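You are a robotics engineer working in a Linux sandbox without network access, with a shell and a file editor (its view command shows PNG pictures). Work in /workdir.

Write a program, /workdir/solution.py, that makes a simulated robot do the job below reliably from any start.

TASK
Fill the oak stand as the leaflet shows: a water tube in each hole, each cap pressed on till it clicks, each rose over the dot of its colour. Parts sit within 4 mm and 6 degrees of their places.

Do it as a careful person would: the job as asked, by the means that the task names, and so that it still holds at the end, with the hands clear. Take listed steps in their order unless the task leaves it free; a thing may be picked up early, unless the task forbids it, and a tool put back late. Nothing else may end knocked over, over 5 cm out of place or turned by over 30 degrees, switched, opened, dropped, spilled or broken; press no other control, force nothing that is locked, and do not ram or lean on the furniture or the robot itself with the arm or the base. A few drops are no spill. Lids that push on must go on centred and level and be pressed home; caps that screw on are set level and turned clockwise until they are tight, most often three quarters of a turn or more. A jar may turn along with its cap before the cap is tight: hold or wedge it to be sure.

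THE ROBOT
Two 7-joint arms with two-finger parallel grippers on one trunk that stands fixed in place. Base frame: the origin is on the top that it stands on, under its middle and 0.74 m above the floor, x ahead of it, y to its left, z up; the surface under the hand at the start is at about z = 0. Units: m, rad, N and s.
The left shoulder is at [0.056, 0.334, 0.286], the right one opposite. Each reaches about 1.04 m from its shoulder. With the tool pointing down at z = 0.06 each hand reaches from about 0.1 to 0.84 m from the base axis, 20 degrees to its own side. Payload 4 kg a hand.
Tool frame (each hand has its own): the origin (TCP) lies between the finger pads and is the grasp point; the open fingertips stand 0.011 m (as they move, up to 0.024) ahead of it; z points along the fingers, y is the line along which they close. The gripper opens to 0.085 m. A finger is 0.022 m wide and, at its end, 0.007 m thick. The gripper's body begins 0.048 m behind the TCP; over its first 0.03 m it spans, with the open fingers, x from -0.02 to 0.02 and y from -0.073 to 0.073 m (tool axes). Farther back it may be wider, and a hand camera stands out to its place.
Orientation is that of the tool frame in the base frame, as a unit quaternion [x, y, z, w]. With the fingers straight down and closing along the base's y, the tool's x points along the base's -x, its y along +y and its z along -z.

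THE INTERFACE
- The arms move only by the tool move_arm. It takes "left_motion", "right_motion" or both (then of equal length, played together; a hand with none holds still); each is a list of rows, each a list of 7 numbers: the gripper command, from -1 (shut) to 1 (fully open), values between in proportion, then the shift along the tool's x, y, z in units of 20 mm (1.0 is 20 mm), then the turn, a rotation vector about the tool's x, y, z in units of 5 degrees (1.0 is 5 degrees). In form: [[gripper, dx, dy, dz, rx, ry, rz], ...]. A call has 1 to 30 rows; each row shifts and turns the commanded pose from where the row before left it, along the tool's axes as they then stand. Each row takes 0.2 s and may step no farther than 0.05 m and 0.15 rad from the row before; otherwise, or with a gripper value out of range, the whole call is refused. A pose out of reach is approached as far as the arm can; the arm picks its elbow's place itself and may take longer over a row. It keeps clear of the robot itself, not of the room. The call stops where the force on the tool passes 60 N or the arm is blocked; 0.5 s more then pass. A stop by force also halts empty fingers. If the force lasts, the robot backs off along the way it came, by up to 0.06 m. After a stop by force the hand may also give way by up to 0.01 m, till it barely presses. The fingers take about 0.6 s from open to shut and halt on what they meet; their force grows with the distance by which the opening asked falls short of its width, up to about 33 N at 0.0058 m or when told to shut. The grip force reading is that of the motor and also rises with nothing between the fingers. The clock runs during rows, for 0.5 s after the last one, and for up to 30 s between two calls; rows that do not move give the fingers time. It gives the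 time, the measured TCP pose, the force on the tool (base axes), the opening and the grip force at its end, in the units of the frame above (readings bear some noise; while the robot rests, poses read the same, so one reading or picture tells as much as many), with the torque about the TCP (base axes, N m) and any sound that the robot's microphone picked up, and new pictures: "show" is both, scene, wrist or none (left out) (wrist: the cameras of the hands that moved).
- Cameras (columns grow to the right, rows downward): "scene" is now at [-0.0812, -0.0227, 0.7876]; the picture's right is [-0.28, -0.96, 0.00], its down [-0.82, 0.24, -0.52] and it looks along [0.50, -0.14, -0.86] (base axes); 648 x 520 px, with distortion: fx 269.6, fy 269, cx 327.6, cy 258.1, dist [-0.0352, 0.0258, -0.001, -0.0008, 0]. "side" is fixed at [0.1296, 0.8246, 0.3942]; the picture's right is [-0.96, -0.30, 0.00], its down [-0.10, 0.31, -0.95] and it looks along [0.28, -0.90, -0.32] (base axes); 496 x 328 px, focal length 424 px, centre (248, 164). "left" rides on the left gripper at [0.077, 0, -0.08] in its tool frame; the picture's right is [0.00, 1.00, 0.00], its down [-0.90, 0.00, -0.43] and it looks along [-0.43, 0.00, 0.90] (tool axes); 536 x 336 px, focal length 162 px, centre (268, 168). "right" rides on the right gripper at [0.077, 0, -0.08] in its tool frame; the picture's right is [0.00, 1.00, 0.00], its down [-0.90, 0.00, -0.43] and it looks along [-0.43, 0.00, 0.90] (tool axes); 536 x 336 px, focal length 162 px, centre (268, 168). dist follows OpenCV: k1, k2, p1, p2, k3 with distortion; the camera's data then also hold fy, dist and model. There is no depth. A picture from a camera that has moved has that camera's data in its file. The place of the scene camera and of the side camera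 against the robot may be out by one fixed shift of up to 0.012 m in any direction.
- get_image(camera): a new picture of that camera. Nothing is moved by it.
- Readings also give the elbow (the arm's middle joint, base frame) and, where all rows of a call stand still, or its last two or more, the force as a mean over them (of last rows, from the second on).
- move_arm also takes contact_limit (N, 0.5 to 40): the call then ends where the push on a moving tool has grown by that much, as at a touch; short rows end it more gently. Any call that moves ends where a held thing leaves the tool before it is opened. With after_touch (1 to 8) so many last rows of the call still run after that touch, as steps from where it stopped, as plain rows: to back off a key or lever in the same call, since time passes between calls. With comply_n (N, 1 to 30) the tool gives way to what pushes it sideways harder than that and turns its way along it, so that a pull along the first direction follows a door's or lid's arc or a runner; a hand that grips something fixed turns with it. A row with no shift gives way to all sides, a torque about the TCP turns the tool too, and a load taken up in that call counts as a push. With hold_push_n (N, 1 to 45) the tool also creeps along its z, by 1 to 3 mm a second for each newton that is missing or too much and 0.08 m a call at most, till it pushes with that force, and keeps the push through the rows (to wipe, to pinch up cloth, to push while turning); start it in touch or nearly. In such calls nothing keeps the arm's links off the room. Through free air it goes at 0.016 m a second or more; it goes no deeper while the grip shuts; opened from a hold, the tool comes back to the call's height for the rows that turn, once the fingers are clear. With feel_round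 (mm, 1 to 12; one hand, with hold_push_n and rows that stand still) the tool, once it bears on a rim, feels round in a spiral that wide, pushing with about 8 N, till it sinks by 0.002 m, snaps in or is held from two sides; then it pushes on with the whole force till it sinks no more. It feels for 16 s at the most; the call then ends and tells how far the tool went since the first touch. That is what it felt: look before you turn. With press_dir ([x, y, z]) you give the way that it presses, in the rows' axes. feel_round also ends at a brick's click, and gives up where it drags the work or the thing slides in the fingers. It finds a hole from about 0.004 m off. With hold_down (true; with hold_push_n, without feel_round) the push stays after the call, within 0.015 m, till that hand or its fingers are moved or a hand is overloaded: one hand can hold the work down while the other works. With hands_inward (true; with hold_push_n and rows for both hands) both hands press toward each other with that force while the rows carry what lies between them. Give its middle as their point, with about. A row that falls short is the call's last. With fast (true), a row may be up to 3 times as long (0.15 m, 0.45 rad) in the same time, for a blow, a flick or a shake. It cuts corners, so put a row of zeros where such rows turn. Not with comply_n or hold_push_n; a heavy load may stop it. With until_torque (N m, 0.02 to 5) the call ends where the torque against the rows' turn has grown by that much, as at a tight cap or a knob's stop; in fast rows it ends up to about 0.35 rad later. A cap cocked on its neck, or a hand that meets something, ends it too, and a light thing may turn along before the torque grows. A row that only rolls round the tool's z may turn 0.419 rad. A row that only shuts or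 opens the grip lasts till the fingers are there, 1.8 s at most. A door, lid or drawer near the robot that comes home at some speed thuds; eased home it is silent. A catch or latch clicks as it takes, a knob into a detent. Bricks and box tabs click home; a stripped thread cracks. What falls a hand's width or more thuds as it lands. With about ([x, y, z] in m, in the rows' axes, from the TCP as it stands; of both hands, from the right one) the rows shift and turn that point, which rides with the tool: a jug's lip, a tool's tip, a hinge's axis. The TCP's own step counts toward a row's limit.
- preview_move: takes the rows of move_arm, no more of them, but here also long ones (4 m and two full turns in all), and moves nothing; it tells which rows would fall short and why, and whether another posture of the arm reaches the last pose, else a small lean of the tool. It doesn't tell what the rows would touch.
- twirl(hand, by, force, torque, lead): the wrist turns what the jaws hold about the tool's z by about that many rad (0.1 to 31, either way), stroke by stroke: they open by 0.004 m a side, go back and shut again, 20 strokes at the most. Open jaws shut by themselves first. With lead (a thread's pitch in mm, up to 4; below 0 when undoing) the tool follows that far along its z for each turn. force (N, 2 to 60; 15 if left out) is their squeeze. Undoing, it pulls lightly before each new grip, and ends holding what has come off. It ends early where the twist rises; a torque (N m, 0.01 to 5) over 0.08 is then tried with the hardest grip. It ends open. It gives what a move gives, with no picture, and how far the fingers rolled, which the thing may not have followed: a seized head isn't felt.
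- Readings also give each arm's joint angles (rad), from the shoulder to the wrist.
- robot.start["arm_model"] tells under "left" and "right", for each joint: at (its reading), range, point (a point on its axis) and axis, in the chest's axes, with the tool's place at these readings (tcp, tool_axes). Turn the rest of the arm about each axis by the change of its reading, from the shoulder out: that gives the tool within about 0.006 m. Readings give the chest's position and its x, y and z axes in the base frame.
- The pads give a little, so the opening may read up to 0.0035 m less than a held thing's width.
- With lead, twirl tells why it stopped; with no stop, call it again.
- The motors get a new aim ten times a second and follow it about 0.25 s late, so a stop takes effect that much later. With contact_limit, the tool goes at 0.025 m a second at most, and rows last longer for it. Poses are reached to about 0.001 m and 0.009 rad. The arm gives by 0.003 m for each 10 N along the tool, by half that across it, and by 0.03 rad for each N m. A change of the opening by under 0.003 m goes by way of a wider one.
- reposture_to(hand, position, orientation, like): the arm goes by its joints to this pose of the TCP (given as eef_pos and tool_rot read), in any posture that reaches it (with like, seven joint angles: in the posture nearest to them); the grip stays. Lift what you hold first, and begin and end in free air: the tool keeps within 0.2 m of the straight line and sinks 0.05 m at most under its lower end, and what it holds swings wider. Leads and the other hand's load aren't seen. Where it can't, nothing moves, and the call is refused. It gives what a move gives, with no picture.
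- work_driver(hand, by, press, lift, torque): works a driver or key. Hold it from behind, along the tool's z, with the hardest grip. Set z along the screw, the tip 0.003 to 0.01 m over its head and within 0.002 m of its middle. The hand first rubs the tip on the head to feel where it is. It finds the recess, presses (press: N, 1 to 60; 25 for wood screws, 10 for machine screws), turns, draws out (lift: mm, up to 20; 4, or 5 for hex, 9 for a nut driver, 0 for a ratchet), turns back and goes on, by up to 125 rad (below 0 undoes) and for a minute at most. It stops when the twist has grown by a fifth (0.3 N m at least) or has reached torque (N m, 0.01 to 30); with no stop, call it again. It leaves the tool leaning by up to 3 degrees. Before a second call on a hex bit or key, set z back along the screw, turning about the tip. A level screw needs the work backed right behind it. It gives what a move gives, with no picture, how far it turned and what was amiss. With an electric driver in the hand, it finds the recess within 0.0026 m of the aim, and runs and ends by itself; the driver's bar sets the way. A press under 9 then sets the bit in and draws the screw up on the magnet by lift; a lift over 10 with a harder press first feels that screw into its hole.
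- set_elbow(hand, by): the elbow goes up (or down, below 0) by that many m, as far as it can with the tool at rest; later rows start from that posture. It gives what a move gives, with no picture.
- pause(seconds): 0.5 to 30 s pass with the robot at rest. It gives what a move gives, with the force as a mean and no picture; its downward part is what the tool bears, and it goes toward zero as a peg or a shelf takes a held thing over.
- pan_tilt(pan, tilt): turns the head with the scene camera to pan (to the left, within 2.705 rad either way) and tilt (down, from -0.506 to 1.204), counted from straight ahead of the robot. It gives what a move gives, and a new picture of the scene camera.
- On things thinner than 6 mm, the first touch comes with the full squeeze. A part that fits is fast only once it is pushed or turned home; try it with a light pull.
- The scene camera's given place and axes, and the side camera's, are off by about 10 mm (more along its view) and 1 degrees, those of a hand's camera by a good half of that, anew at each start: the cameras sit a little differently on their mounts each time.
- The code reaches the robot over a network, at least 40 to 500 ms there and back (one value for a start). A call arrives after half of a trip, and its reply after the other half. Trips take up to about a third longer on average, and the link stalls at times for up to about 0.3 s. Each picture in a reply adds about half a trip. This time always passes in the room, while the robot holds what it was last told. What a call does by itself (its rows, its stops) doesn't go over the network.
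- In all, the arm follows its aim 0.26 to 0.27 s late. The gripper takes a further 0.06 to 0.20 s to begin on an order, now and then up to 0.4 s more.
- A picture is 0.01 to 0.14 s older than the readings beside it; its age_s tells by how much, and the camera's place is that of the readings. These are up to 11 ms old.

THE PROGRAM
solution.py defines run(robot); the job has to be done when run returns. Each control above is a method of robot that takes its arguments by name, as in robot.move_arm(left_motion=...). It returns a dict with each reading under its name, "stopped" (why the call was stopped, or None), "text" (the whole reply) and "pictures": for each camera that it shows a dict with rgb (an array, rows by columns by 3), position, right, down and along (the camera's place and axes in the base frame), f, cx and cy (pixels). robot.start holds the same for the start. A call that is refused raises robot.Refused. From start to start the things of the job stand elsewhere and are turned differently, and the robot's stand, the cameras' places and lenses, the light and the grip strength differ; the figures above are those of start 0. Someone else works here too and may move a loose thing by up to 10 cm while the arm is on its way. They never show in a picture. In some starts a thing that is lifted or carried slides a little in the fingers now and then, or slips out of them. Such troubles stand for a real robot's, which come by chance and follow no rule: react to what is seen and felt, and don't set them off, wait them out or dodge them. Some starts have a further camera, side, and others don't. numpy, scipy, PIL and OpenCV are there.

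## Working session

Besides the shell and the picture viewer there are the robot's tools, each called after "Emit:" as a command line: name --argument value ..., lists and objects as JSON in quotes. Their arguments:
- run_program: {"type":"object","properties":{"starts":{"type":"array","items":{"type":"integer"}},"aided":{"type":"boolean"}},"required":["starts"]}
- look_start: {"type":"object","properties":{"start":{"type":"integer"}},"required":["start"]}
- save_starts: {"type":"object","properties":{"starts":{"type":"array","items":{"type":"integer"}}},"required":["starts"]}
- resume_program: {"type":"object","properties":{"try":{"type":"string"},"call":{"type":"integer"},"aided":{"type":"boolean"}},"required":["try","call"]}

Start 0 reads:
time: 0.0
left_eef_pos: [0.3853, 0.2512, 0.3442]
left_tool_rot: [0.0, 1.0, 0.0, 0.001]
left_force: [-0.2, 0.1, -0.1]
left_torque: [0.02, -0.02, -0.01]
left_opening: 0.0851
left_grip_force: 0.0
left_joint angles: [-0.843, 0.569, -1.738, 1.653, 0.56, 1.592, 2.227]
left_elbow: [0.1995, 0.5009, 0.6424]
right_eef_pos: [0.4349, -0.1497, 0.2674]
right_tool_rot: [0.0, 1.0, 0.0, 0.0]
right_force: [0.2, -0.2, -0.4]
right_torque: [-0.04, 0.0, -0.01]
right_opening: 0.0851
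right_grip_force: 0.0
right_joint angles: [-0.005, 0.361, -0.627, 1.623, 0.222, 1.23, 2.478]
right_elbow: [0.2065, -0.3376, 0.6775]
chest position: [0.0001, 0.0001, 0.2857]
chest axes: [[1.0, 0.0, 0.0], [0.0, 1.0, 0.0], [0.0, 0.0, 1.0]]
head pan, tilt: [-0.279, 1.026]
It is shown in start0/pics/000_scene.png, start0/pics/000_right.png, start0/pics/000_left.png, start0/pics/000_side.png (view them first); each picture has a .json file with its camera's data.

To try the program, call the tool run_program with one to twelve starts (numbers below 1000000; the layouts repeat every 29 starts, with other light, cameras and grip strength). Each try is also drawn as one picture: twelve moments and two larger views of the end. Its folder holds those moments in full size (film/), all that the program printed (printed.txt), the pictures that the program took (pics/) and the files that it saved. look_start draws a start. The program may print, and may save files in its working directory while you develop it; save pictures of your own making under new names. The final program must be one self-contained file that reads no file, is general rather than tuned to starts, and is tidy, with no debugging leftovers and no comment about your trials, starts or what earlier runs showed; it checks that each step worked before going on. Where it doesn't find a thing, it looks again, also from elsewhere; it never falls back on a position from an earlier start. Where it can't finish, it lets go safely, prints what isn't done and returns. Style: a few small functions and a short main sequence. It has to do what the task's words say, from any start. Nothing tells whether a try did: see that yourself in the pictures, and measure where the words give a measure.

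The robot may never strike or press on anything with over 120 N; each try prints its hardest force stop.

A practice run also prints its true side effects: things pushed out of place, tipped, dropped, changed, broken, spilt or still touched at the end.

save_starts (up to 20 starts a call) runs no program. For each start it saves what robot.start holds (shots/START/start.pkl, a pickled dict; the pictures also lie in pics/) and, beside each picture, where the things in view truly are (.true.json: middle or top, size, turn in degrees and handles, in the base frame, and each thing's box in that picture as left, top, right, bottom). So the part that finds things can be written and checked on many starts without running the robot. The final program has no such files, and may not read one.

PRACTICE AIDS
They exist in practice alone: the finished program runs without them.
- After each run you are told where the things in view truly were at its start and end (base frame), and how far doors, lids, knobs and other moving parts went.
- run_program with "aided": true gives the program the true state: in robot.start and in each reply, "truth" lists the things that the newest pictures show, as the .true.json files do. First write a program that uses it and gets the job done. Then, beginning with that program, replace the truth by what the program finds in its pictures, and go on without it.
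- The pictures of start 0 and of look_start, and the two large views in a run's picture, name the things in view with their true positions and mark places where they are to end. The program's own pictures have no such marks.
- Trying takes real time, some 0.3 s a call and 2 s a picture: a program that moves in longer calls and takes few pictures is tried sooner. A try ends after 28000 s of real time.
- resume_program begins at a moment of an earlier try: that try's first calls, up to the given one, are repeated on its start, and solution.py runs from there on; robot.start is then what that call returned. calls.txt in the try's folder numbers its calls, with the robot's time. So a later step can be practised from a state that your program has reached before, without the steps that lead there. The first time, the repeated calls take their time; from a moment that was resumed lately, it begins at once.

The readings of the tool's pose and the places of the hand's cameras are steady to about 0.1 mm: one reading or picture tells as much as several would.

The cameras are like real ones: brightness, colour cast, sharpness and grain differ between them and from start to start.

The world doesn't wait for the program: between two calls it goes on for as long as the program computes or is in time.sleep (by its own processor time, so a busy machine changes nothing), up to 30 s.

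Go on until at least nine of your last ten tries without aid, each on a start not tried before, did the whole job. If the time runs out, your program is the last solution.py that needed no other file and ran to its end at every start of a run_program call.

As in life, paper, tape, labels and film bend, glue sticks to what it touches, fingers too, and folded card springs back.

```bash
cd /workdir; ls -laR . | head -50; cat start0/pics/*.json; nproc; free -g; python3 -c "import cv2, numpy, scipy, sys; print(cv2.__version__, numpy.__version__, scipy.__version__, sys.version)"
```

```text
.:
total 16
drwxr-xr-x  4 agent agent 4096 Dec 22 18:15 .
drwxr-xr-x 22 root  root  4096 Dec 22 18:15 ..
drwxr-xr-x  2 agent agent 4096 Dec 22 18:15 pics
drwxr-xr-x  3 agent agent 4096 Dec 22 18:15 start0

./pics:
total 8
drwxr-xr-x 2 agent agent 4096 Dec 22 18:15 .
drwxr-xr-x 4 agent agent 4096 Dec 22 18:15 ..

./start0:
total 12
drwxr-xr-x 3 agent agent 4096 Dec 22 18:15 .
drwxr-xr-x 4 agent agent 4096 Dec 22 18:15 ..
drwxr-xr-x 2 agent agent 4096 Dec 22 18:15 pics

./start0/pics:
total 1216
drwxr-xr-x 2 agent agent   4096 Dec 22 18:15 .
drwxr-xr-x 3 agent agent   4096 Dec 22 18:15 ..
-rw-r--r-- 1 agent agent    195 Jan  1  1970 000_left.json
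-rw-r--r-- 1 agent agent 273934 Jan  1  1970 000_left.png
-rw-r--r-- 1 agent agent    196 Jan  1  1970 000_right.json
-rw-r--r-- 1 agent agent 261723 Jan  1  1970 000_right.png
-rw-r--r-- 1 agent agent    279 Jan  1  1970 000_scene.json
-rw-r--r-- 1 agent agent 429062 Jan  1  1970 000_scene.png
-rw-r--r-- 1 agent agent    198 Jan  1  1970 000_side.json
-rw-r--r-- 1 agent agent 251468 Jan  1  1970 000_side.png
{"position": [0.3077, 0.2516, 0.4243], "right": [-0.0016, 1.0, 0.0014], "down": [0.9022, 0.0009, 0.4313], "along": [0.4313, 0.0018, -0.9022], "f": 161.6, "cx": 268.0, "cy": 168.0, "age_s": 0.028}{"position": [0.3587, -0.1492, 0.3474], "right": [-0.0013, 1.0, 0.0011], "down": [0.9025, 0.0006, 0.4306], "along": [0.4306, 0.0015, -0.9025], "f": 161.6, "cx": 268.0, "cy": 168.0, "age_s": 0.022}{"position": [-0.0812, -0.0227, 0.7876], "right": [-0.2764, -0.961, 0.0], "down": [-0.8219, 0.2364, -0.5183], "along": [0.4981, -0.1433, -0.8552], "f": 269.6, "cx": 327.6, "cy": 258.1, "fy": 269.0, "dist": [-0.0352, 0.0258, -0.001, -0.0008, 0], "model": "radial", "age_s": 0.045}{"position": [0.1296, 0.8246, 0.3942], "right": [-0.9551, -0.2964, 0.0], "down": [-0.0958, 0.3088, -0.9463], "along": [0.2805, -0.9038, -0.3233], "f": 423.6, "cx": 248.0, "cy": 164.0, "age_s": 0.06}2
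               total        used        free      shared  buff/cache   available
Mem:               3           0           3           0           0           3
Swap:              0           0           0
4.12.0 2.3.5 1.16.1 3.13.15 (main, Aug  5 2026, 12:25:43) [GCC 15.3.0]
```

View /workdir/start0/pics/000_scene.png

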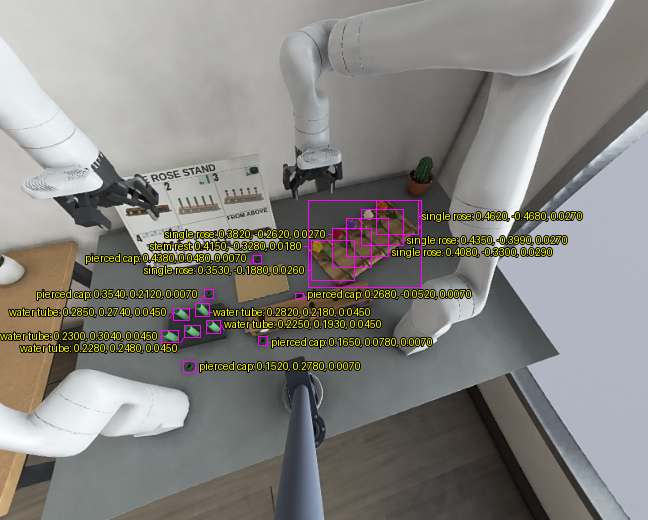

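View /workdir/start0/pics/000_right.png

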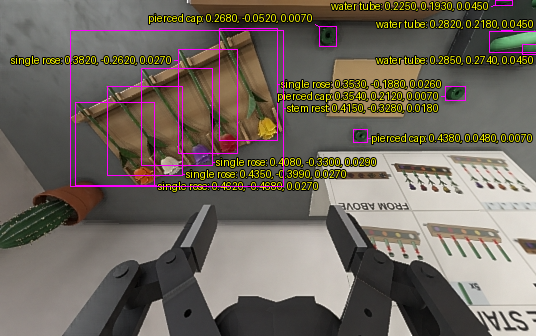

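View /workdir/start0/pics/000_left.png

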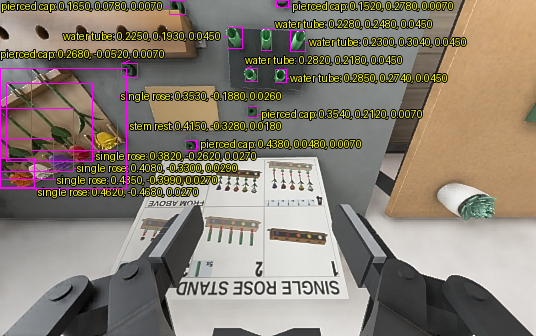

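View /workdir/start0/pics/000_side.png

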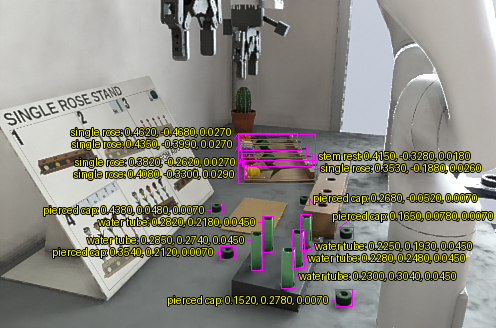

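Emit:
save_starts --starts '[0,1,2,3,4,5,6,7,8,9,10,11,12,13,14]'

```text
shots/0: start.pkl, pics/000_scene.true.json, pics/000_right.true.json, pics/000_left.true.json, pics/000_side.true.json
shots/1: start.pkl, pics/000_scene.true.json, pics/000_right.true.json, pics/000_left.true.json, pics/000_side.true.json
shots/2: start.pkl, pics/000_scene.true.json, pics/000_right.true.json, pics/000_left.true.json, pics/000_side.true.json
shots/3: start.pkl, pics/000_scene.true.json, pics/000_right.true.json, pics/000_left.true.json, pics/000_side.true.json
shots/4: start.pkl, pics/000_scene.true.json, pics/000_right.true.json, pics/000_left.true.json, pics/000_side.true.json
shots/5: start.pkl, pics/000_scene.true.json, pics/000_right.true.json, pics/000_left.true.json, pics/000_side.true.json
shots/6: start.pkl, pics/000_scene.true.json, pics/000_right.true.json, pics/000_left.true.json, pics/000_side.true.json
shots/7: start.pkl, pics/000_scene.true.json, pics/000_right.true.json, pics/000_left.true.json, pics/000_side.true.json
shots/8: start.pkl, pics/000_scene.true.json, pics/000_right.true.json, pics/000_left.true.json, pics/000_side.true.json
shots/9: start.pkl, pics/000_scene.true.json, pics/000_right.true.json, pics/000_left.true.json, pics/000_side.true.json
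shots/10: start.pkl, pics/000_scene.true.json, pics/000_right.true.json, pics/000_left.true.json, pics/000_side.true.json
shots/11: start.pkl, pics/000_scene.true.json, pics/000_right.true.json, pics/000_left.true.json, pics/000_side.true.json
shots/12: start.pkl, pics/000_scene.true.json, pics/000_right.true.json, pics/000_left.true.json, pics/000_side.true.json
shots/13: start.pkl, pics/000_scene.true.json, pics/000_right.true.json, pics/000_left.true.json, pics/000_side.true.json
shots/14: start.pkl, pics/000_scene.true.json, pics/000_right.true.json, pics/000_left.true.json, pics/000_side.true.json
```

```bash
cd /workdir; ls -la shots/0 shots/0/pics; python3 -c "
import json
for n in ['scene','right','left','side']:
    d=json.load(open(f'shots/0/pics/000_{n}.true.json'))
    print(n)
    if isinstance(d,dict):
        for k,v in d.items(): print(k,v)
    else:
        for x in d: print(x)
import pickle
s=pickle.load(open('shots/0/start.pkl','rb'))
for k,v in s.items():
    if k=='pictures':
        for c,p in v.items(): print(c,{a:(b if a!='rgb' else b.shape) for a,b in p.items()})
    else: print(k,v)
"
```

```text
shots/0:
total 2540
drwxr-xr-x  3 agent agent    4096 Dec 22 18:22 .
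drwxr-xr-x 17 agent agent    4096 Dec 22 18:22 ..
drwxr-xr-x  2 agent agent    4096 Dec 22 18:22 pics
-rw-r--r--  1 agent agent 2584719 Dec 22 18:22 start.pkl

shots/0/pics:
total 1176
drwxr-xr-x 2 agent agent   4096 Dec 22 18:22 .
drwxr-xr-x 3 agent agent   4096 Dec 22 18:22 ..
-rw-r--r-- 1 agent agent    195 Jan  1  1970 000_left.json
-rw-r--r-- 1 agent agent 254039 Jan  1  1970 000_left.png
-rw-r--r-- 1 agent agent   2741 Jan  1  1970 000_left.true.json
-rw-r--r-- 1 agent agent    196 Jan  1  1970 000_right.json
-rw-r--r-- 1 agent agent 248932 Jan  1  1970 000_right.png
-rw-r--r-- 1 agent agent   2644 Jan  1  1970 000_right.true.json
-rw-r--r-- 1 agent agent    279 Jan  1  1970 000_scene.json
-rw-r--r-- 1 agent agent 420364 Jan  1  1970 000_scene.png
-rw-r--r-- 1 agent agent   2778 Jan  1  1970 000_scene.true.json
-rw-r--r-- 1 agent agent    198 Jan  1  1970 000_side.json
-rw-r--r-- 1 agent agent 233210 Jan  1  1970 000_side.png
-rw-r--r-- 1 agent agent   2778 Jan  1  1970 000_side.true.json
scene
time_s 0.0
things [{'name': 'water tube', 'centre': [0.23, 0.304, 0.045], 'size': [0.017, 0.017, 0.08], 'yaw': -92.0, 'tilt': 0, 'foot_top_z': [0.005, 0.085], 'box': [161, 330, 178, 342]}, {'name': 'single rose', 'centre': [0.435, -0.399, 0.027], 'size': [0.052, 0.035, 0.191], 'yaw': -69.0, 'tilt': 93, 'foot_top_z': [0.004, 0.051], 'box': [361, 209, 403, 245]}, {'name': 'water tube', 'centre': [0.228, 0.248, 0.045], 'size': [0.017, 0.017, 0.08], 'yaw': -92.0, 'tilt': 0, 'foot_top_z': [0.005, 0.085], 'box': [184, 325, 200, 337]}, {'name': 'single rose', 'centre': [0.353, -0.188, 0.026], 'size': [0.063, 0.036, 0.19], 'yaw': -62.0, 'tilt': 94, 'foot_top_z': [-0.013, 0.066], 'box': [311, 240, 354, 280]}, {'name': 'water tube', 'centre': [0.225, 0.193, 0.045], 'size': [0.017, 0.017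, 0.08], 'yaw': -92.0, 'tilt': 0, 'foot_top_z': [0.005, 0.085], 'box': [206, 320, 220, 333]}, {'name': 'single rose', 'centre': [0.462, -0.468, 0.027], 'size': [0.051, 0.037, 0.191], 'yaw': -67.0, 'tilt': 94, 'foot_top_z': [-0.001, 0.055], 'box': [376, 200, 418, 234]}, {'name': 'water tube', 'centre': [0.285, 0.274, 0.045], 'size': [0.017, 0.017, 0.08], 'yaw': -92.0, 'tilt': 0, 'foot_top_z': [0.005, 0.085], 'box': [173, 308, 189, 320]}, {'name': 'single rose', 'centre': [0.382, -0.262, 0.027], 'size': [0.048, 0.034, 0.191], 'yaw': -70.0, 'tilt': 94, 'foot_top_z': [0.0, 0.054], 'box': [332, 228, 371, 267]}, {'name': 'water tube', 'centre': [0.282, 0.218, 0.045], 'size': [0.017, 0.017, 0.08], 'yaw': -92.0, 'tilt': 0, 'foot_top_z': [0.005, 0.085], 'box': [195, 303, 209, 316]}, {'name': 'single rose', 'centre': [0.408, -0.33, 0.029], 'size': [0.057, 0.04, 0.191], 'yaw': -65.0, 'tilt': 93, 'foot_top_z': [-0.004, 0.063], 'box': [346, 218, 388, 256]}, {'name': 'pierced cap', 'centre': [0.165, 0.078, 0.007], 'size': [0.024, 0.024, 0.013], 'yaw': 11.0, 'tilt': 0, 'foot_top_z': [0.0, 0.013], 'box': [258, 336, 267, 345]}, {'name': 'pierced cap', 'centre': [0.438, 0.048, 0.007], 'size': [0.024, 0.024, 0.013], 'yaw': 144.0, 'tilt': 0, 'foot_top_z': [0.0, 0.013], 'box': [253, 255, 261, 263]}, {'name': 'pierced cap', 'centre': [0.354, 0.212, 0.007], 'size': [0.024, 0.024, 0.013], 'yaw': 131.0, 'tilt': 0, 'foot_top_z': [0.0, 0.013], 'box': [204, 289, 213, 298]}, {'name': 'pierced cap', 'centre': [0.152, 0.278, 0.007], 'size': [0.024, 0.024, 0.013], 'yaw': 107.0, 'tilt': 0, 'foot_top_z': [0.0, 0.013], 'box': [183, 361, 195, 372]}, {'name': 'pierced cap', 'centre': [0.268, -0.052, 0.007], 'size': [0.024, 0.024, 0.013], 'yaw': 12.0, 'tilt': 0, 'foot_top_z': [0.0, 0.013], 'box': [295, 293,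 303, 298]}, {'name': 'stem rest', 'centre': [0.415, -0.328, 0.018], 'size': [0.376, 0.175, 0.035], 'yaw': -69.0, 'tilt': 0, 'foot_top_z': [0.0, 0.035], 'box': [308, 200, 421, 287]}]
right
time_s 0.0
things [{'name': 'water tube', 'centre': [0.23, 0.304, 0.045], 'size': [0.017, 0.017, 0.08], 'yaw': -92.0, 'tilt': 0, 'foot_top_z': [0.005, 0.085]}, {'name': 'single rose', 'centre': [0.435, -0.399, 0.027], 'size': [0.052, 0.035, 0.191], 'yaw': -69.0, 'tilt': 93, 'foot_top_z': [0.004, 0.051], 'box': [107, 86, 182, 175]}, {'name': 'water tube', 'centre': [0.228, 0.248, 0.045], 'size': [0.017, 0.017, 0.08], 'yaw': -92.0, 'tilt': 0, 'foot_top_z': [0.005, 0.085]}, {'name': 'single rose', 'centre': [0.353, -0.188, 0.026], 'size': [0.063, 0.036, 0.19], 'yaw': -62.0, 'tilt': 94, 'foot_top_z': [-0.013, 0.066], 'box': [219, 28, 277, 140]}, {'name': 'water tube', 'centre': [0.225, 0.193, 0.045], 'size': [0.017, 0.017, 0.08], 'yaw': -92.0, 'tilt': 0, 'foot_top_z': [0.005, 0.085], 'box': [495, 0, 512, 5]}, {'name': 'single rose', 'centre': [0.462, -0.468, 0.027], 'size': [0.051, 0.037, 0.191], 'yaw': -67.0, 'tilt': 94, 'foot_top_z': [-0.001, 0.055], 'box': [75, 102, 154, 185]}, {'name': 'water tube', 'centre': [0.285, 0.274, 0.045], 'size': [0.017, 0.017, 0.08], 'yaw': -92.0, 'tilt': 0, 'foot_top_z': [0.005, 0.085], 'box': [522, 44, 536, 54]}, {'name': 'single rose', 'centre': [0.382, -0.262, 0.027], 'size': [0.048, 0.034, 0.191], 'yaw': -70.0, 'tilt': 94, 'foot_top_z': [0.0, 0.054], 'box': [178, 49, 237, 153]}, {'name': 'water tube', 'centre': [0.282, 0.218, 0.045], 'size': [0.017, 0.017, 0.08], 'yaw': -92.0, 'tilt': 0, 'foot_top_z': [0.005, 0.085], 'box': [489, 31, 536, 52]}, {'name': 'single rose', 'centre': [0.408, -0.33, 0.029], 'size': [0.057, 0.04, 0.191], 'yaw': -65.0, 'tilt': 93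, 'foot_top_z': [-0.004, 0.063], 'box': [141, 68, 212, 165]}, {'name': 'pierced cap', 'centre': [0.165, 0.078, 0.007], 'size': [0.024, 0.024, 0.013], 'yaw': 11.0, 'tilt': 0, 'foot_top_z': [0.0, 0.013]}, {'name': 'pierced cap', 'centre': [0.438, 0.048, 0.007], 'size': [0.024, 0.024, 0.013], 'yaw': 144.0, 'tilt': 0, 'foot_top_z': [0.0, 0.013], 'box': [353, 129, 367, 142]}, {'name': 'pierced cap', 'centre': [0.354, 0.212, 0.007], 'size': [0.024, 0.024, 0.013], 'yaw': 131.0, 'tilt': 0, 'foot_top_z': [0.0, 0.013], 'box': [445, 86, 465, 100]}, {'name': 'pierced cap', 'centre': [0.152, 0.278, 0.007], 'size': [0.024, 0.024, 0.013], 'yaw': 107.0, 'tilt': 0, 'foot_top_z': [0.0, 0.013]}, {'name': 'pierced cap', 'centre': [0.268, -0.052, 0.007], 'size': [0.024, 0.024, 0.013], 'yaw': 12.0, 'tilt': 0, 'foot_top_z': [0.0, 0.013], 'box': [319, 26, 336, 46]}, {'name': 'stem rest', 'centre': [0.415, -0.328, 0.018], 'size': [0.376, 0.175, 0.035], 'yaw': -69.0, 'tilt': 0, 'foot_top_z': [0.0, 0.035], 'box': [70, 30, 283, 186]}]
left
time_s 0.0
things [{'name': 'water tube', 'centre': [0.23, 0.304, 0.045], 'size': [0.017, 0.017, 0.08], 'yaw': -92.0, 'tilt': 0, 'foot_top_z': [0.005, 0.085], 'box': [290, 30, 305, 51]}, {'name': 'single rose', 'centre': [0.435, -0.399, 0.027], 'size': [0.052, 0.035, 0.191], 'yaw': -69.0, 'tilt': 93, 'foot_top_z': [0.004, 0.051], 'box': [0, 138, 53, 179]}, {'name': 'water tube', 'centre': [0.228, 0.248, 0.045], 'size': [0.017, 0.017, 0.08], 'yaw': -92.0, 'tilt': 0, 'foot_top_z': [0.005, 0.085], 'box': [261, 28, 271, 50]}, {'name': 'single rose', 'centre': [0.353, -0.188, 0.026], 'size': [0.063, 0.036, 0.19], 'yaw': -62.0, 'tilt': 94, 'foot_top_z': [-0.013, 0.066], 'box': [31, 68, 117, 150]}, {'name': 'water tube', 'centre': [0.225, 0.193, 0.045], 'size': [0.017,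 0.017, 0.08], 'yaw': -92.0, 'tilt': 0, 'foot_top_z': [0.005, 0.085], 'box': [227, 27, 242, 48]}, {'name': 'single rose', 'centre': [0.462, -0.468, 0.027], 'size': [0.051, 0.037, 0.191], 'yaw': -67.0, 'tilt': 94, 'foot_top_z': [-0.001, 0.055], 'box': [0, 158, 34, 187]}, {'name': 'water tube', 'centre': [0.285, 0.274, 0.045], 'size': [0.017, 0.017, 0.08], 'yaw': -92.0, 'tilt': 0, 'foot_top_z': [0.005, 0.085], 'box': [275, 69, 286, 82]}, {'name': 'single rose', 'centre': [0.382, -0.262, 0.027], 'size': [0.048, 0.034, 0.191], 'yaw': -70.0, 'tilt': 94, 'foot_top_z': [0.0, 0.054], 'box': [6, 83, 92, 161]}, {'name': 'water tube', 'centre': [0.282, 0.218, 0.045], 'size': [0.017, 0.017, 0.08], 'yaw': -92.0, 'tilt': 0, 'foot_top_z': [0.005, 0.085], 'box': [245, 68, 257, 81]}, {'name': 'single rose', 'centre': [0.408, -0.33, 0.029], 'size': [0.057, 0.04, 0.191], 'yaw': -65.0, 'tilt': 93, 'foot_top_z': [-0.004, 0.063], 'box': [0, 108, 73, 171]}, {'name': 'pierced cap', 'centre': [0.165, 0.078, 0.007], 'size': [0.024, 0.024, 0.013], 'yaw': 11.0, 'tilt': 0, 'foot_top_z': [0.0, 0.013], 'box': [169, 0, 185, 14]}, {'name': 'pierced cap', 'centre': [0.438, 0.048, 0.007], 'size': [0.024, 0.024, 0.013], 'yaw': 144.0, 'tilt': 0, 'foot_top_z': [0.0, 0.013], 'box': [185, 140, 196, 150]}, {'name': 'pierced cap', 'centre': [0.354, 0.212, 0.007], 'size': [0.024, 0.024, 0.013], 'yaw': 131.0, 'tilt': 0, 'foot_top_z': [0.0, 0.013], 'box': [247, 106, 257, 117]}, {'name': 'pierced cap', 'centre': [0.152, 0.278, 0.007], 'size': [0.024, 0.024, 0.013], 'yaw': 107.0, 'tilt': 0, 'foot_top_z': [0.0, 0.013], 'box': [276, 0, 288, 7]}, {'name': 'pierced cap', 'centre': [0.268, -0.052, 0.007], 'size': [0.024, 0.024, 0.013], 'yaw': 12.0, 'tilt': 0, 'foot_top_z': [0.0, 0.013], 'box': [121, 63, 137, 77]}, {'name':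 'stem rest', 'centre': [0.415, -0.328, 0.018], 'size': [0.376, 0.175, 0.035], 'yaw': -69.0, 'tilt': 0, 'foot_top_z': [0.0, 0.035], 'box': [0, 68, 126, 188]}]
side
time_s 0.0
things [{'name': 'water tube', 'centre': [0.23, 0.304, 0.045], 'size': [0.017, 0.017, 0.08], 'yaw': -92.0, 'tilt': 0, 'foot_top_z': [0.005, 0.085], 'box': [281, 247, 295, 288]}, {'name': 'single rose', 'centre': [0.435, -0.399, 0.027], 'size': [0.052, 0.035, 0.191], 'yaw': -69.0, 'tilt': 93, 'foot_top_z': [0.004, 0.051], 'box': [239, 139, 301, 150]}, {'name': 'water tube', 'centre': [0.228, 0.248, 0.045], 'size': [0.017, 0.017, 0.08], 'yaw': -92.0, 'tilt': 0, 'foot_top_z': [0.005, 0.085], 'box': [292, 229, 304, 268]}, {'name': 'single rose', 'centre': [0.353, -0.188, 0.026], 'size': [0.063, 0.036, 0.19], 'yaw': -62.0, 'tilt': 94, 'foot_top_z': [-0.013, 0.066], 'box': [244, 160, 317, 179]}, {'name': 'water tube', 'centre': [0.225, 0.193, 0.045], 'size': [0.017, 0.017, 0.08], 'yaw': -92.0, 'tilt': 0, 'foot_top_z': [0.005, 0.085], 'box': [300, 214, 311, 250]}, {'name': 'single rose', 'centre': [0.462, -0.468, 0.027], 'size': [0.051, 0.037, 0.191], 'yaw': -67.0, 'tilt': 94, 'foot_top_z': [-0.001, 0.055], 'box': [238, 133, 297, 143]}, {'name': 'water tube', 'centre': [0.285, 0.274, 0.045], 'size': [0.017, 0.017, 0.08], 'yaw': -92.0, 'tilt': 0, 'foot_top_z': [0.005, 0.085], 'box': [251, 231, 262, 270]}, {'name': 'single rose', 'centre': [0.382, -0.262, 0.027], 'size': [0.048, 0.034, 0.191], 'yaw': -70.0, 'tilt': 94, 'foot_top_z': [0.0, 0.054], 'box': [242, 153, 312, 166]}, {'name': 'water tube', 'centre': [0.282, 0.218, 0.045], 'size': [0.017, 0.017, 0.08], 'yaw': -92.0, 'tilt': 0, 'foot_top_z': [0.005, 0.085], 'box': [262, 216, 273, 252]}, {'name': 'single rose', 'centre': [0.408, -0.33, 0.029], 'size':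 [0.057, 0.04, 0.191], 'yaw': -65.0, 'tilt': 93, 'foot_top_z': [-0.004, 0.063], 'box': [241, 145, 306, 157]}, {'name': 'pierced cap', 'centre': [0.165, 0.078, 0.007], 'size': [0.024, 0.024, 0.013], 'yaw': 11.0, 'tilt': 0, 'foot_top_z': [0.0, 0.013], 'box': [339, 227, 353, 239]}, {'name': 'pierced cap', 'centre': [0.438, 0.048, 0.007], 'size': [0.024, 0.024, 0.013], 'yaw': 144.0, 'tilt': 0, 'foot_top_z': [0.0, 0.013], 'box': [211, 203, 222, 213]}, {'name': 'pierced cap', 'centre': [0.354, 0.212, 0.007], 'size': [0.024, 0.024, 0.013], 'yaw': 131.0, 'tilt': 0, 'foot_top_z': [0.0, 0.013], 'box': [220, 246, 234, 259]}, {'name': 'pierced cap', 'centre': [0.152, 0.278, 0.007], 'size': [0.024, 0.024, 0.013], 'yaw': 107.0, 'tilt': 0, 'foot_top_z': [0.0, 0.013], 'box': [335, 289, 352, 306]}, {'name': 'pierced cap', 'centre': [0.268, -0.052, 0.007], 'size': [0.024, 0.024, 0.013], 'yaw': 12.0, 'tilt': 0, 'foot_top_z': [0.0, 0.013], 'box': [299, 195, 309, 205]}, {'name': 'stem rest', 'centre': [0.415, -0.328, 0.018], 'size': [0.376, 0.175, 0.035], 'yaw': -69.0, 'tilt': 0, 'foot_top_z': [0.0, 0.035], 'box': [238, 134, 315, 183]}]
stopped None
text time: 0.0
left_eef_pos: [0.3853, 0.2512, 0.3442]
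left_tool_rot: [0.0, 1.0, 0.0, 0.001]
left_force: [-0.2, 0.1, -0.1]
left_torque: [0.02, -0.02, -0.01]
left_opening: 0.0851
left_grip_force: 0.0
left_joint angles: [-0.843, 0.569, -1.738, 1.653, 0.56, 1.592, 2.227]
left_elbow: [0.1995, 0.5009, 0.6424]
right_eef_pos: [0.4349, -0.1497, 0.2674]
right_tool_rot: [0.0, 1.0, 0.0, 0.0]
right_force: [0.2, -0.2, -0.4]
right_torque: [-0.04, 0.0, -0.01]
right_opening: 0.0851
right_grip_force: 0.0
right_joint angles: [-0.005, 0.361, -0.627, 1.623, 0.222, 1.23, 2.478]
right_elbow: [0.2065, -0.3376, 0.6775]
chest position: [0.0001, 0.0001, 0.2857]
chest axes: [[1.0, 0.0, 0.0], [0.0, 1.0, 0.0], [0.0, 0.0, 1.0]]
head pan, tilt: [-0.279, 1.026]
time 0.0
left_eef_pos [0.3853, 0.2512, 0.3442]
left_tool_rot [0.0, 1.0, 0.0, 0.001]
left_force [-0.2, 0.1, -0.1]
left_torque [0.02, -0.02, -0.01]
left_opening 0.0851
left_grip_force 0.0
left_joint angles [-0.843, 0.569, -1.738, 1.653, 0.56, 1.592, 2.227]
left_elbow [0.1995, 0.5009, 0.6424]
right_eef_pos [0.4349, -0.1497, 0.2674]
right_tool_rot [0.0, 1.0, 0.0, 0.0]
right_force [0.2, -0.2, -0.4]
right_torque [-0.04, 0.0, -0.01]
right_opening 0.0851
right_grip_force 0.0
right_joint angles [-0.005, 0.361, -0.627, 1.623, 0.222, 1.23, 2.478]
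right_elbow [0.2065, -0.3376, 0.6775]
chest position [0.0001, 0.0001, 0.2857]
chest axes [[1.0, 0.0, 0.0], [0.0, 1.0, 0.0], [0.0, 0.0, 1.0]]
head pan, tilt [-0.279, 1.026]
scene {'position': array([-0.0812, -0.0227,  0.7876]), 'right': array([-0.2764, -0.961 ,  0.    ]), 'down': array([-0.8219,  0.2364, -0.5183]), 'along': array([ 0.4981, -0.1433, -0.8552]), 'f': 269.6, 'cx': 327.6, 'cy': 258.1, 'fy': 269.0, 'dist': array([-0.0352,  0.0258, -0.001 , -0.0008,  0.    ]), 'model': 'radial', 'age_s': 0.045, 'rgb': (520, 648, 3)}
right {'position': array([ 0.3587, -0.1492,  0.3474]), 'right': array([-0.0013,  1.    ,  0.0011]), 'down': array([9.025e-01, 6.000e-04, 4.306e-01]), 'along': array([ 0.4306,  0.0015, -0.9025]), 'f': 161.6, 'cx': 268.0, 'cy': 168.0, 'age_s': 0.022, 'rgb': (336, 536, 3)}
left {'position': array([0.3077, 0.2516, 0.4243]), 'right': array([-0.0016,  1.    ,  0.0014]), 'down': array([9.022e-01, 9.000e-04, 4.313e-01]), 'along': array([ 0.4313,  0.0018, -0.9022]), 'f': 161.6, 'cx': 268.0, 'cy': 168.0, 'age_s': 0.028, 'rgb': (336, 536, 3)}
side {'position': array([0.1296, 0.8246, 0.3942]), 'right': array([-0.9551, -0.2964,  0.    ]), 'down': array([-0.0958,  0.3088, -0.9463]), 'along': array([ 0.2805, -0.9038, -0.3233]), 'f': 423.6, 'cx': 248.0, 'cy': 164.0, 'age_s': 0.06, 'rgb': (328, 496, 3)}
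arm_model {'left': {'at': [-0.84247, 0.5681, -1.73887, 1.65265, 0.56043, 1.59087, 2.22704], 'range': [[-3.05433, 3.05433], [-2.19911, 2.19911], [-3.05433, 3.05433], [0.03491, 2.53073], [-3.05433, 3.05433], [-2.04204, 2.04204], [-3.05433, 3.05433]], 'point': [[0.06, 0.33, -0.1283], [0.056, 0.3336, 0.0], [0.1266, 0.4223, 0.1774], [0.1976, 0.5035, 0.3581], [0.3205, 0.3353, 0.3658], [0.3851, 0.2513, 0.368], [0.3851, 0.2512, 0.2006]], 'axis': [[0.0, 0.0, -1.0], [-0.7463, 0.6656, 0.0], [0.3582, 0.4016, 0.8429], [0.678, 0.5088, -0.5305], [0.6105, -0.7918, 0.0209], [0.7919, 0.6106, 0.0011], [0.0013, 0.0001, -1.0]], 'slides': [False, False, False, False, False, False, False], 'tcp': [0.3853, 0.2512, 0.0585], 'tool_axes': [[-1.0, -0.0007, -0.0013], [-0.0007, 1.0, 0.0001], [0.0013, 0.0001, -1.0]]}, 'right': {'at': [-0.00611, 0.36076, -0.62588, 1.62298, 0.22183, 1.22958, 2.47767], 'range': [[-3.05433, 3.05433], [-2.19911, 2.19911], [-3.05433, 3.05433], [0.03491, 2.53073], [-3.05433, 3.05433], [-2.04204, 2.04204], [-3.05433, 3.05433]], 'point': [[0.06, -0.33, -0.1283], [0.06, -0.3354, 0.0], [0.1342, -0.3422, 0.1969], [0.205, -0.3375, 0.395], [0.3563, -0.2113, 0.3266], [0.4348, -0.1497, 0.2912], [0.4348, -0.1496, 0.1237]], 'axis': [[0.0, 0.0, 1.0], [0.0061, 1.0, 0.0], [-0.353, 0.0022, -0.9356], [-0.5431, 0.8138, 0.2068], [-0.7424, -0.5804, 0.3346], [-0.6161, 0.7877, -0.0005], [-0.0003, 0.0004, 1.0]], 'slides': [False, False, False, False, False, False, False], 'tcp': [0.4348, -0.1497, -0.0183], 'tool_axes': [[-1.0, 0.0001, -0.0003], [0.0001, 1.0, -0.0004], [0.0003, -0.0004, -1.0]]}}
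```

Emit:
save_starts --starts '[15,16,17,18,19,20,21,22,23,24,25,26,27,28]'

```text
shots/15: start.pkl, pics/000_scene.true.json, pics/000_right.true.json, pics/000_left.true.json, pics/000_side.true.json
shots/16: start.pkl, pics/000_scene.true.json, pics/000_right.true.json, pics/000_left.true.json, pics/000_side.true.json
shots/17: start.pkl, pics/000_scene.true.json, pics/000_right.true.json, pics/000_left.true.json, pics/000_side.true.json
shots/18: start.pkl, pics/000_scene.true.json, pics/000_right.true.json, pics/000_left.true.json, pics/000_side.true.json
shots/19: start.pkl, pics/000_scene.true.json, pics/000_right.true.json, pics/000_left.true.json, pics/000_side.true.json
shots/20: start.pkl, pics/000_scene.true.json, pics/000_right.true.json, pics/000_left.true.json, pics/000_side.true.json
shots/21: start.pkl, pics/000_scene.true.json, pics/000_right.true.json, pics/000_left.true.json, pics/000_side.true.json
shots/22: start.pkl, pics/000_scene.true.json, pics/000_right.true.json, pics/000_left.true.json, pics/000_side.true.json
shots/23: start.pkl, pics/000_scene.true.json, pics/000_right.true.json, pics/000_left.true.json, pics/000_side.true.json
shots/24: start.pkl, pics/000_scene.true.json, pics/000_right.true.json, pics/000_left.true.json, pics/000_side.true.json
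shots/25: start.pkl, pics/000_scene.true.json, pics/000_right.true.json, pics/000_left.true.json, pics/000_side.true.json
shots/26: start.pkl, pics/000_scene.true.json, pics/000_right.true.json, pics/000_left.true.json, pics/000_side.true.json
shots/27: start.pkl, pics/000_scene.true.json, pics/000_right.true.json, pics/000_left.true.json, pics/000_side.true.json
shots/28: start.pkl, pics/000_scene.true.json, pics/000_right.true.json, pics/000_left.true.json, pics/000_side.true.json
```

```bash
cd /workdir; mkdir -p v; cat > up.py <<'E'
import sys,cv2
p=sys.argv[1]; s=float(sys.argv[2]); out=sys.argv[3]
im=cv2.imread(p)
if len(sys.argv)>4:
    l,t,r,b=map(int,sys.argv[4:8]); im=im[t:b,l:r]
cv2.imwrite(out,cv2.resize(im,None,fx=s,fy=s,interpolation=cv2.INTER_CUBIC))
E
python3 up.py shots/0/pics/000_scene.png 4 v/a.png 100 140 450 390; python3 up.py shots/0/pics/000_side.png 3 v/b.png; python3 up.py shots/0/pics/000_left.png 3 v/c.png;  python3 up.py shots/0/pics/000_right.png 3 v/d.png
```

```text
(no output)
```

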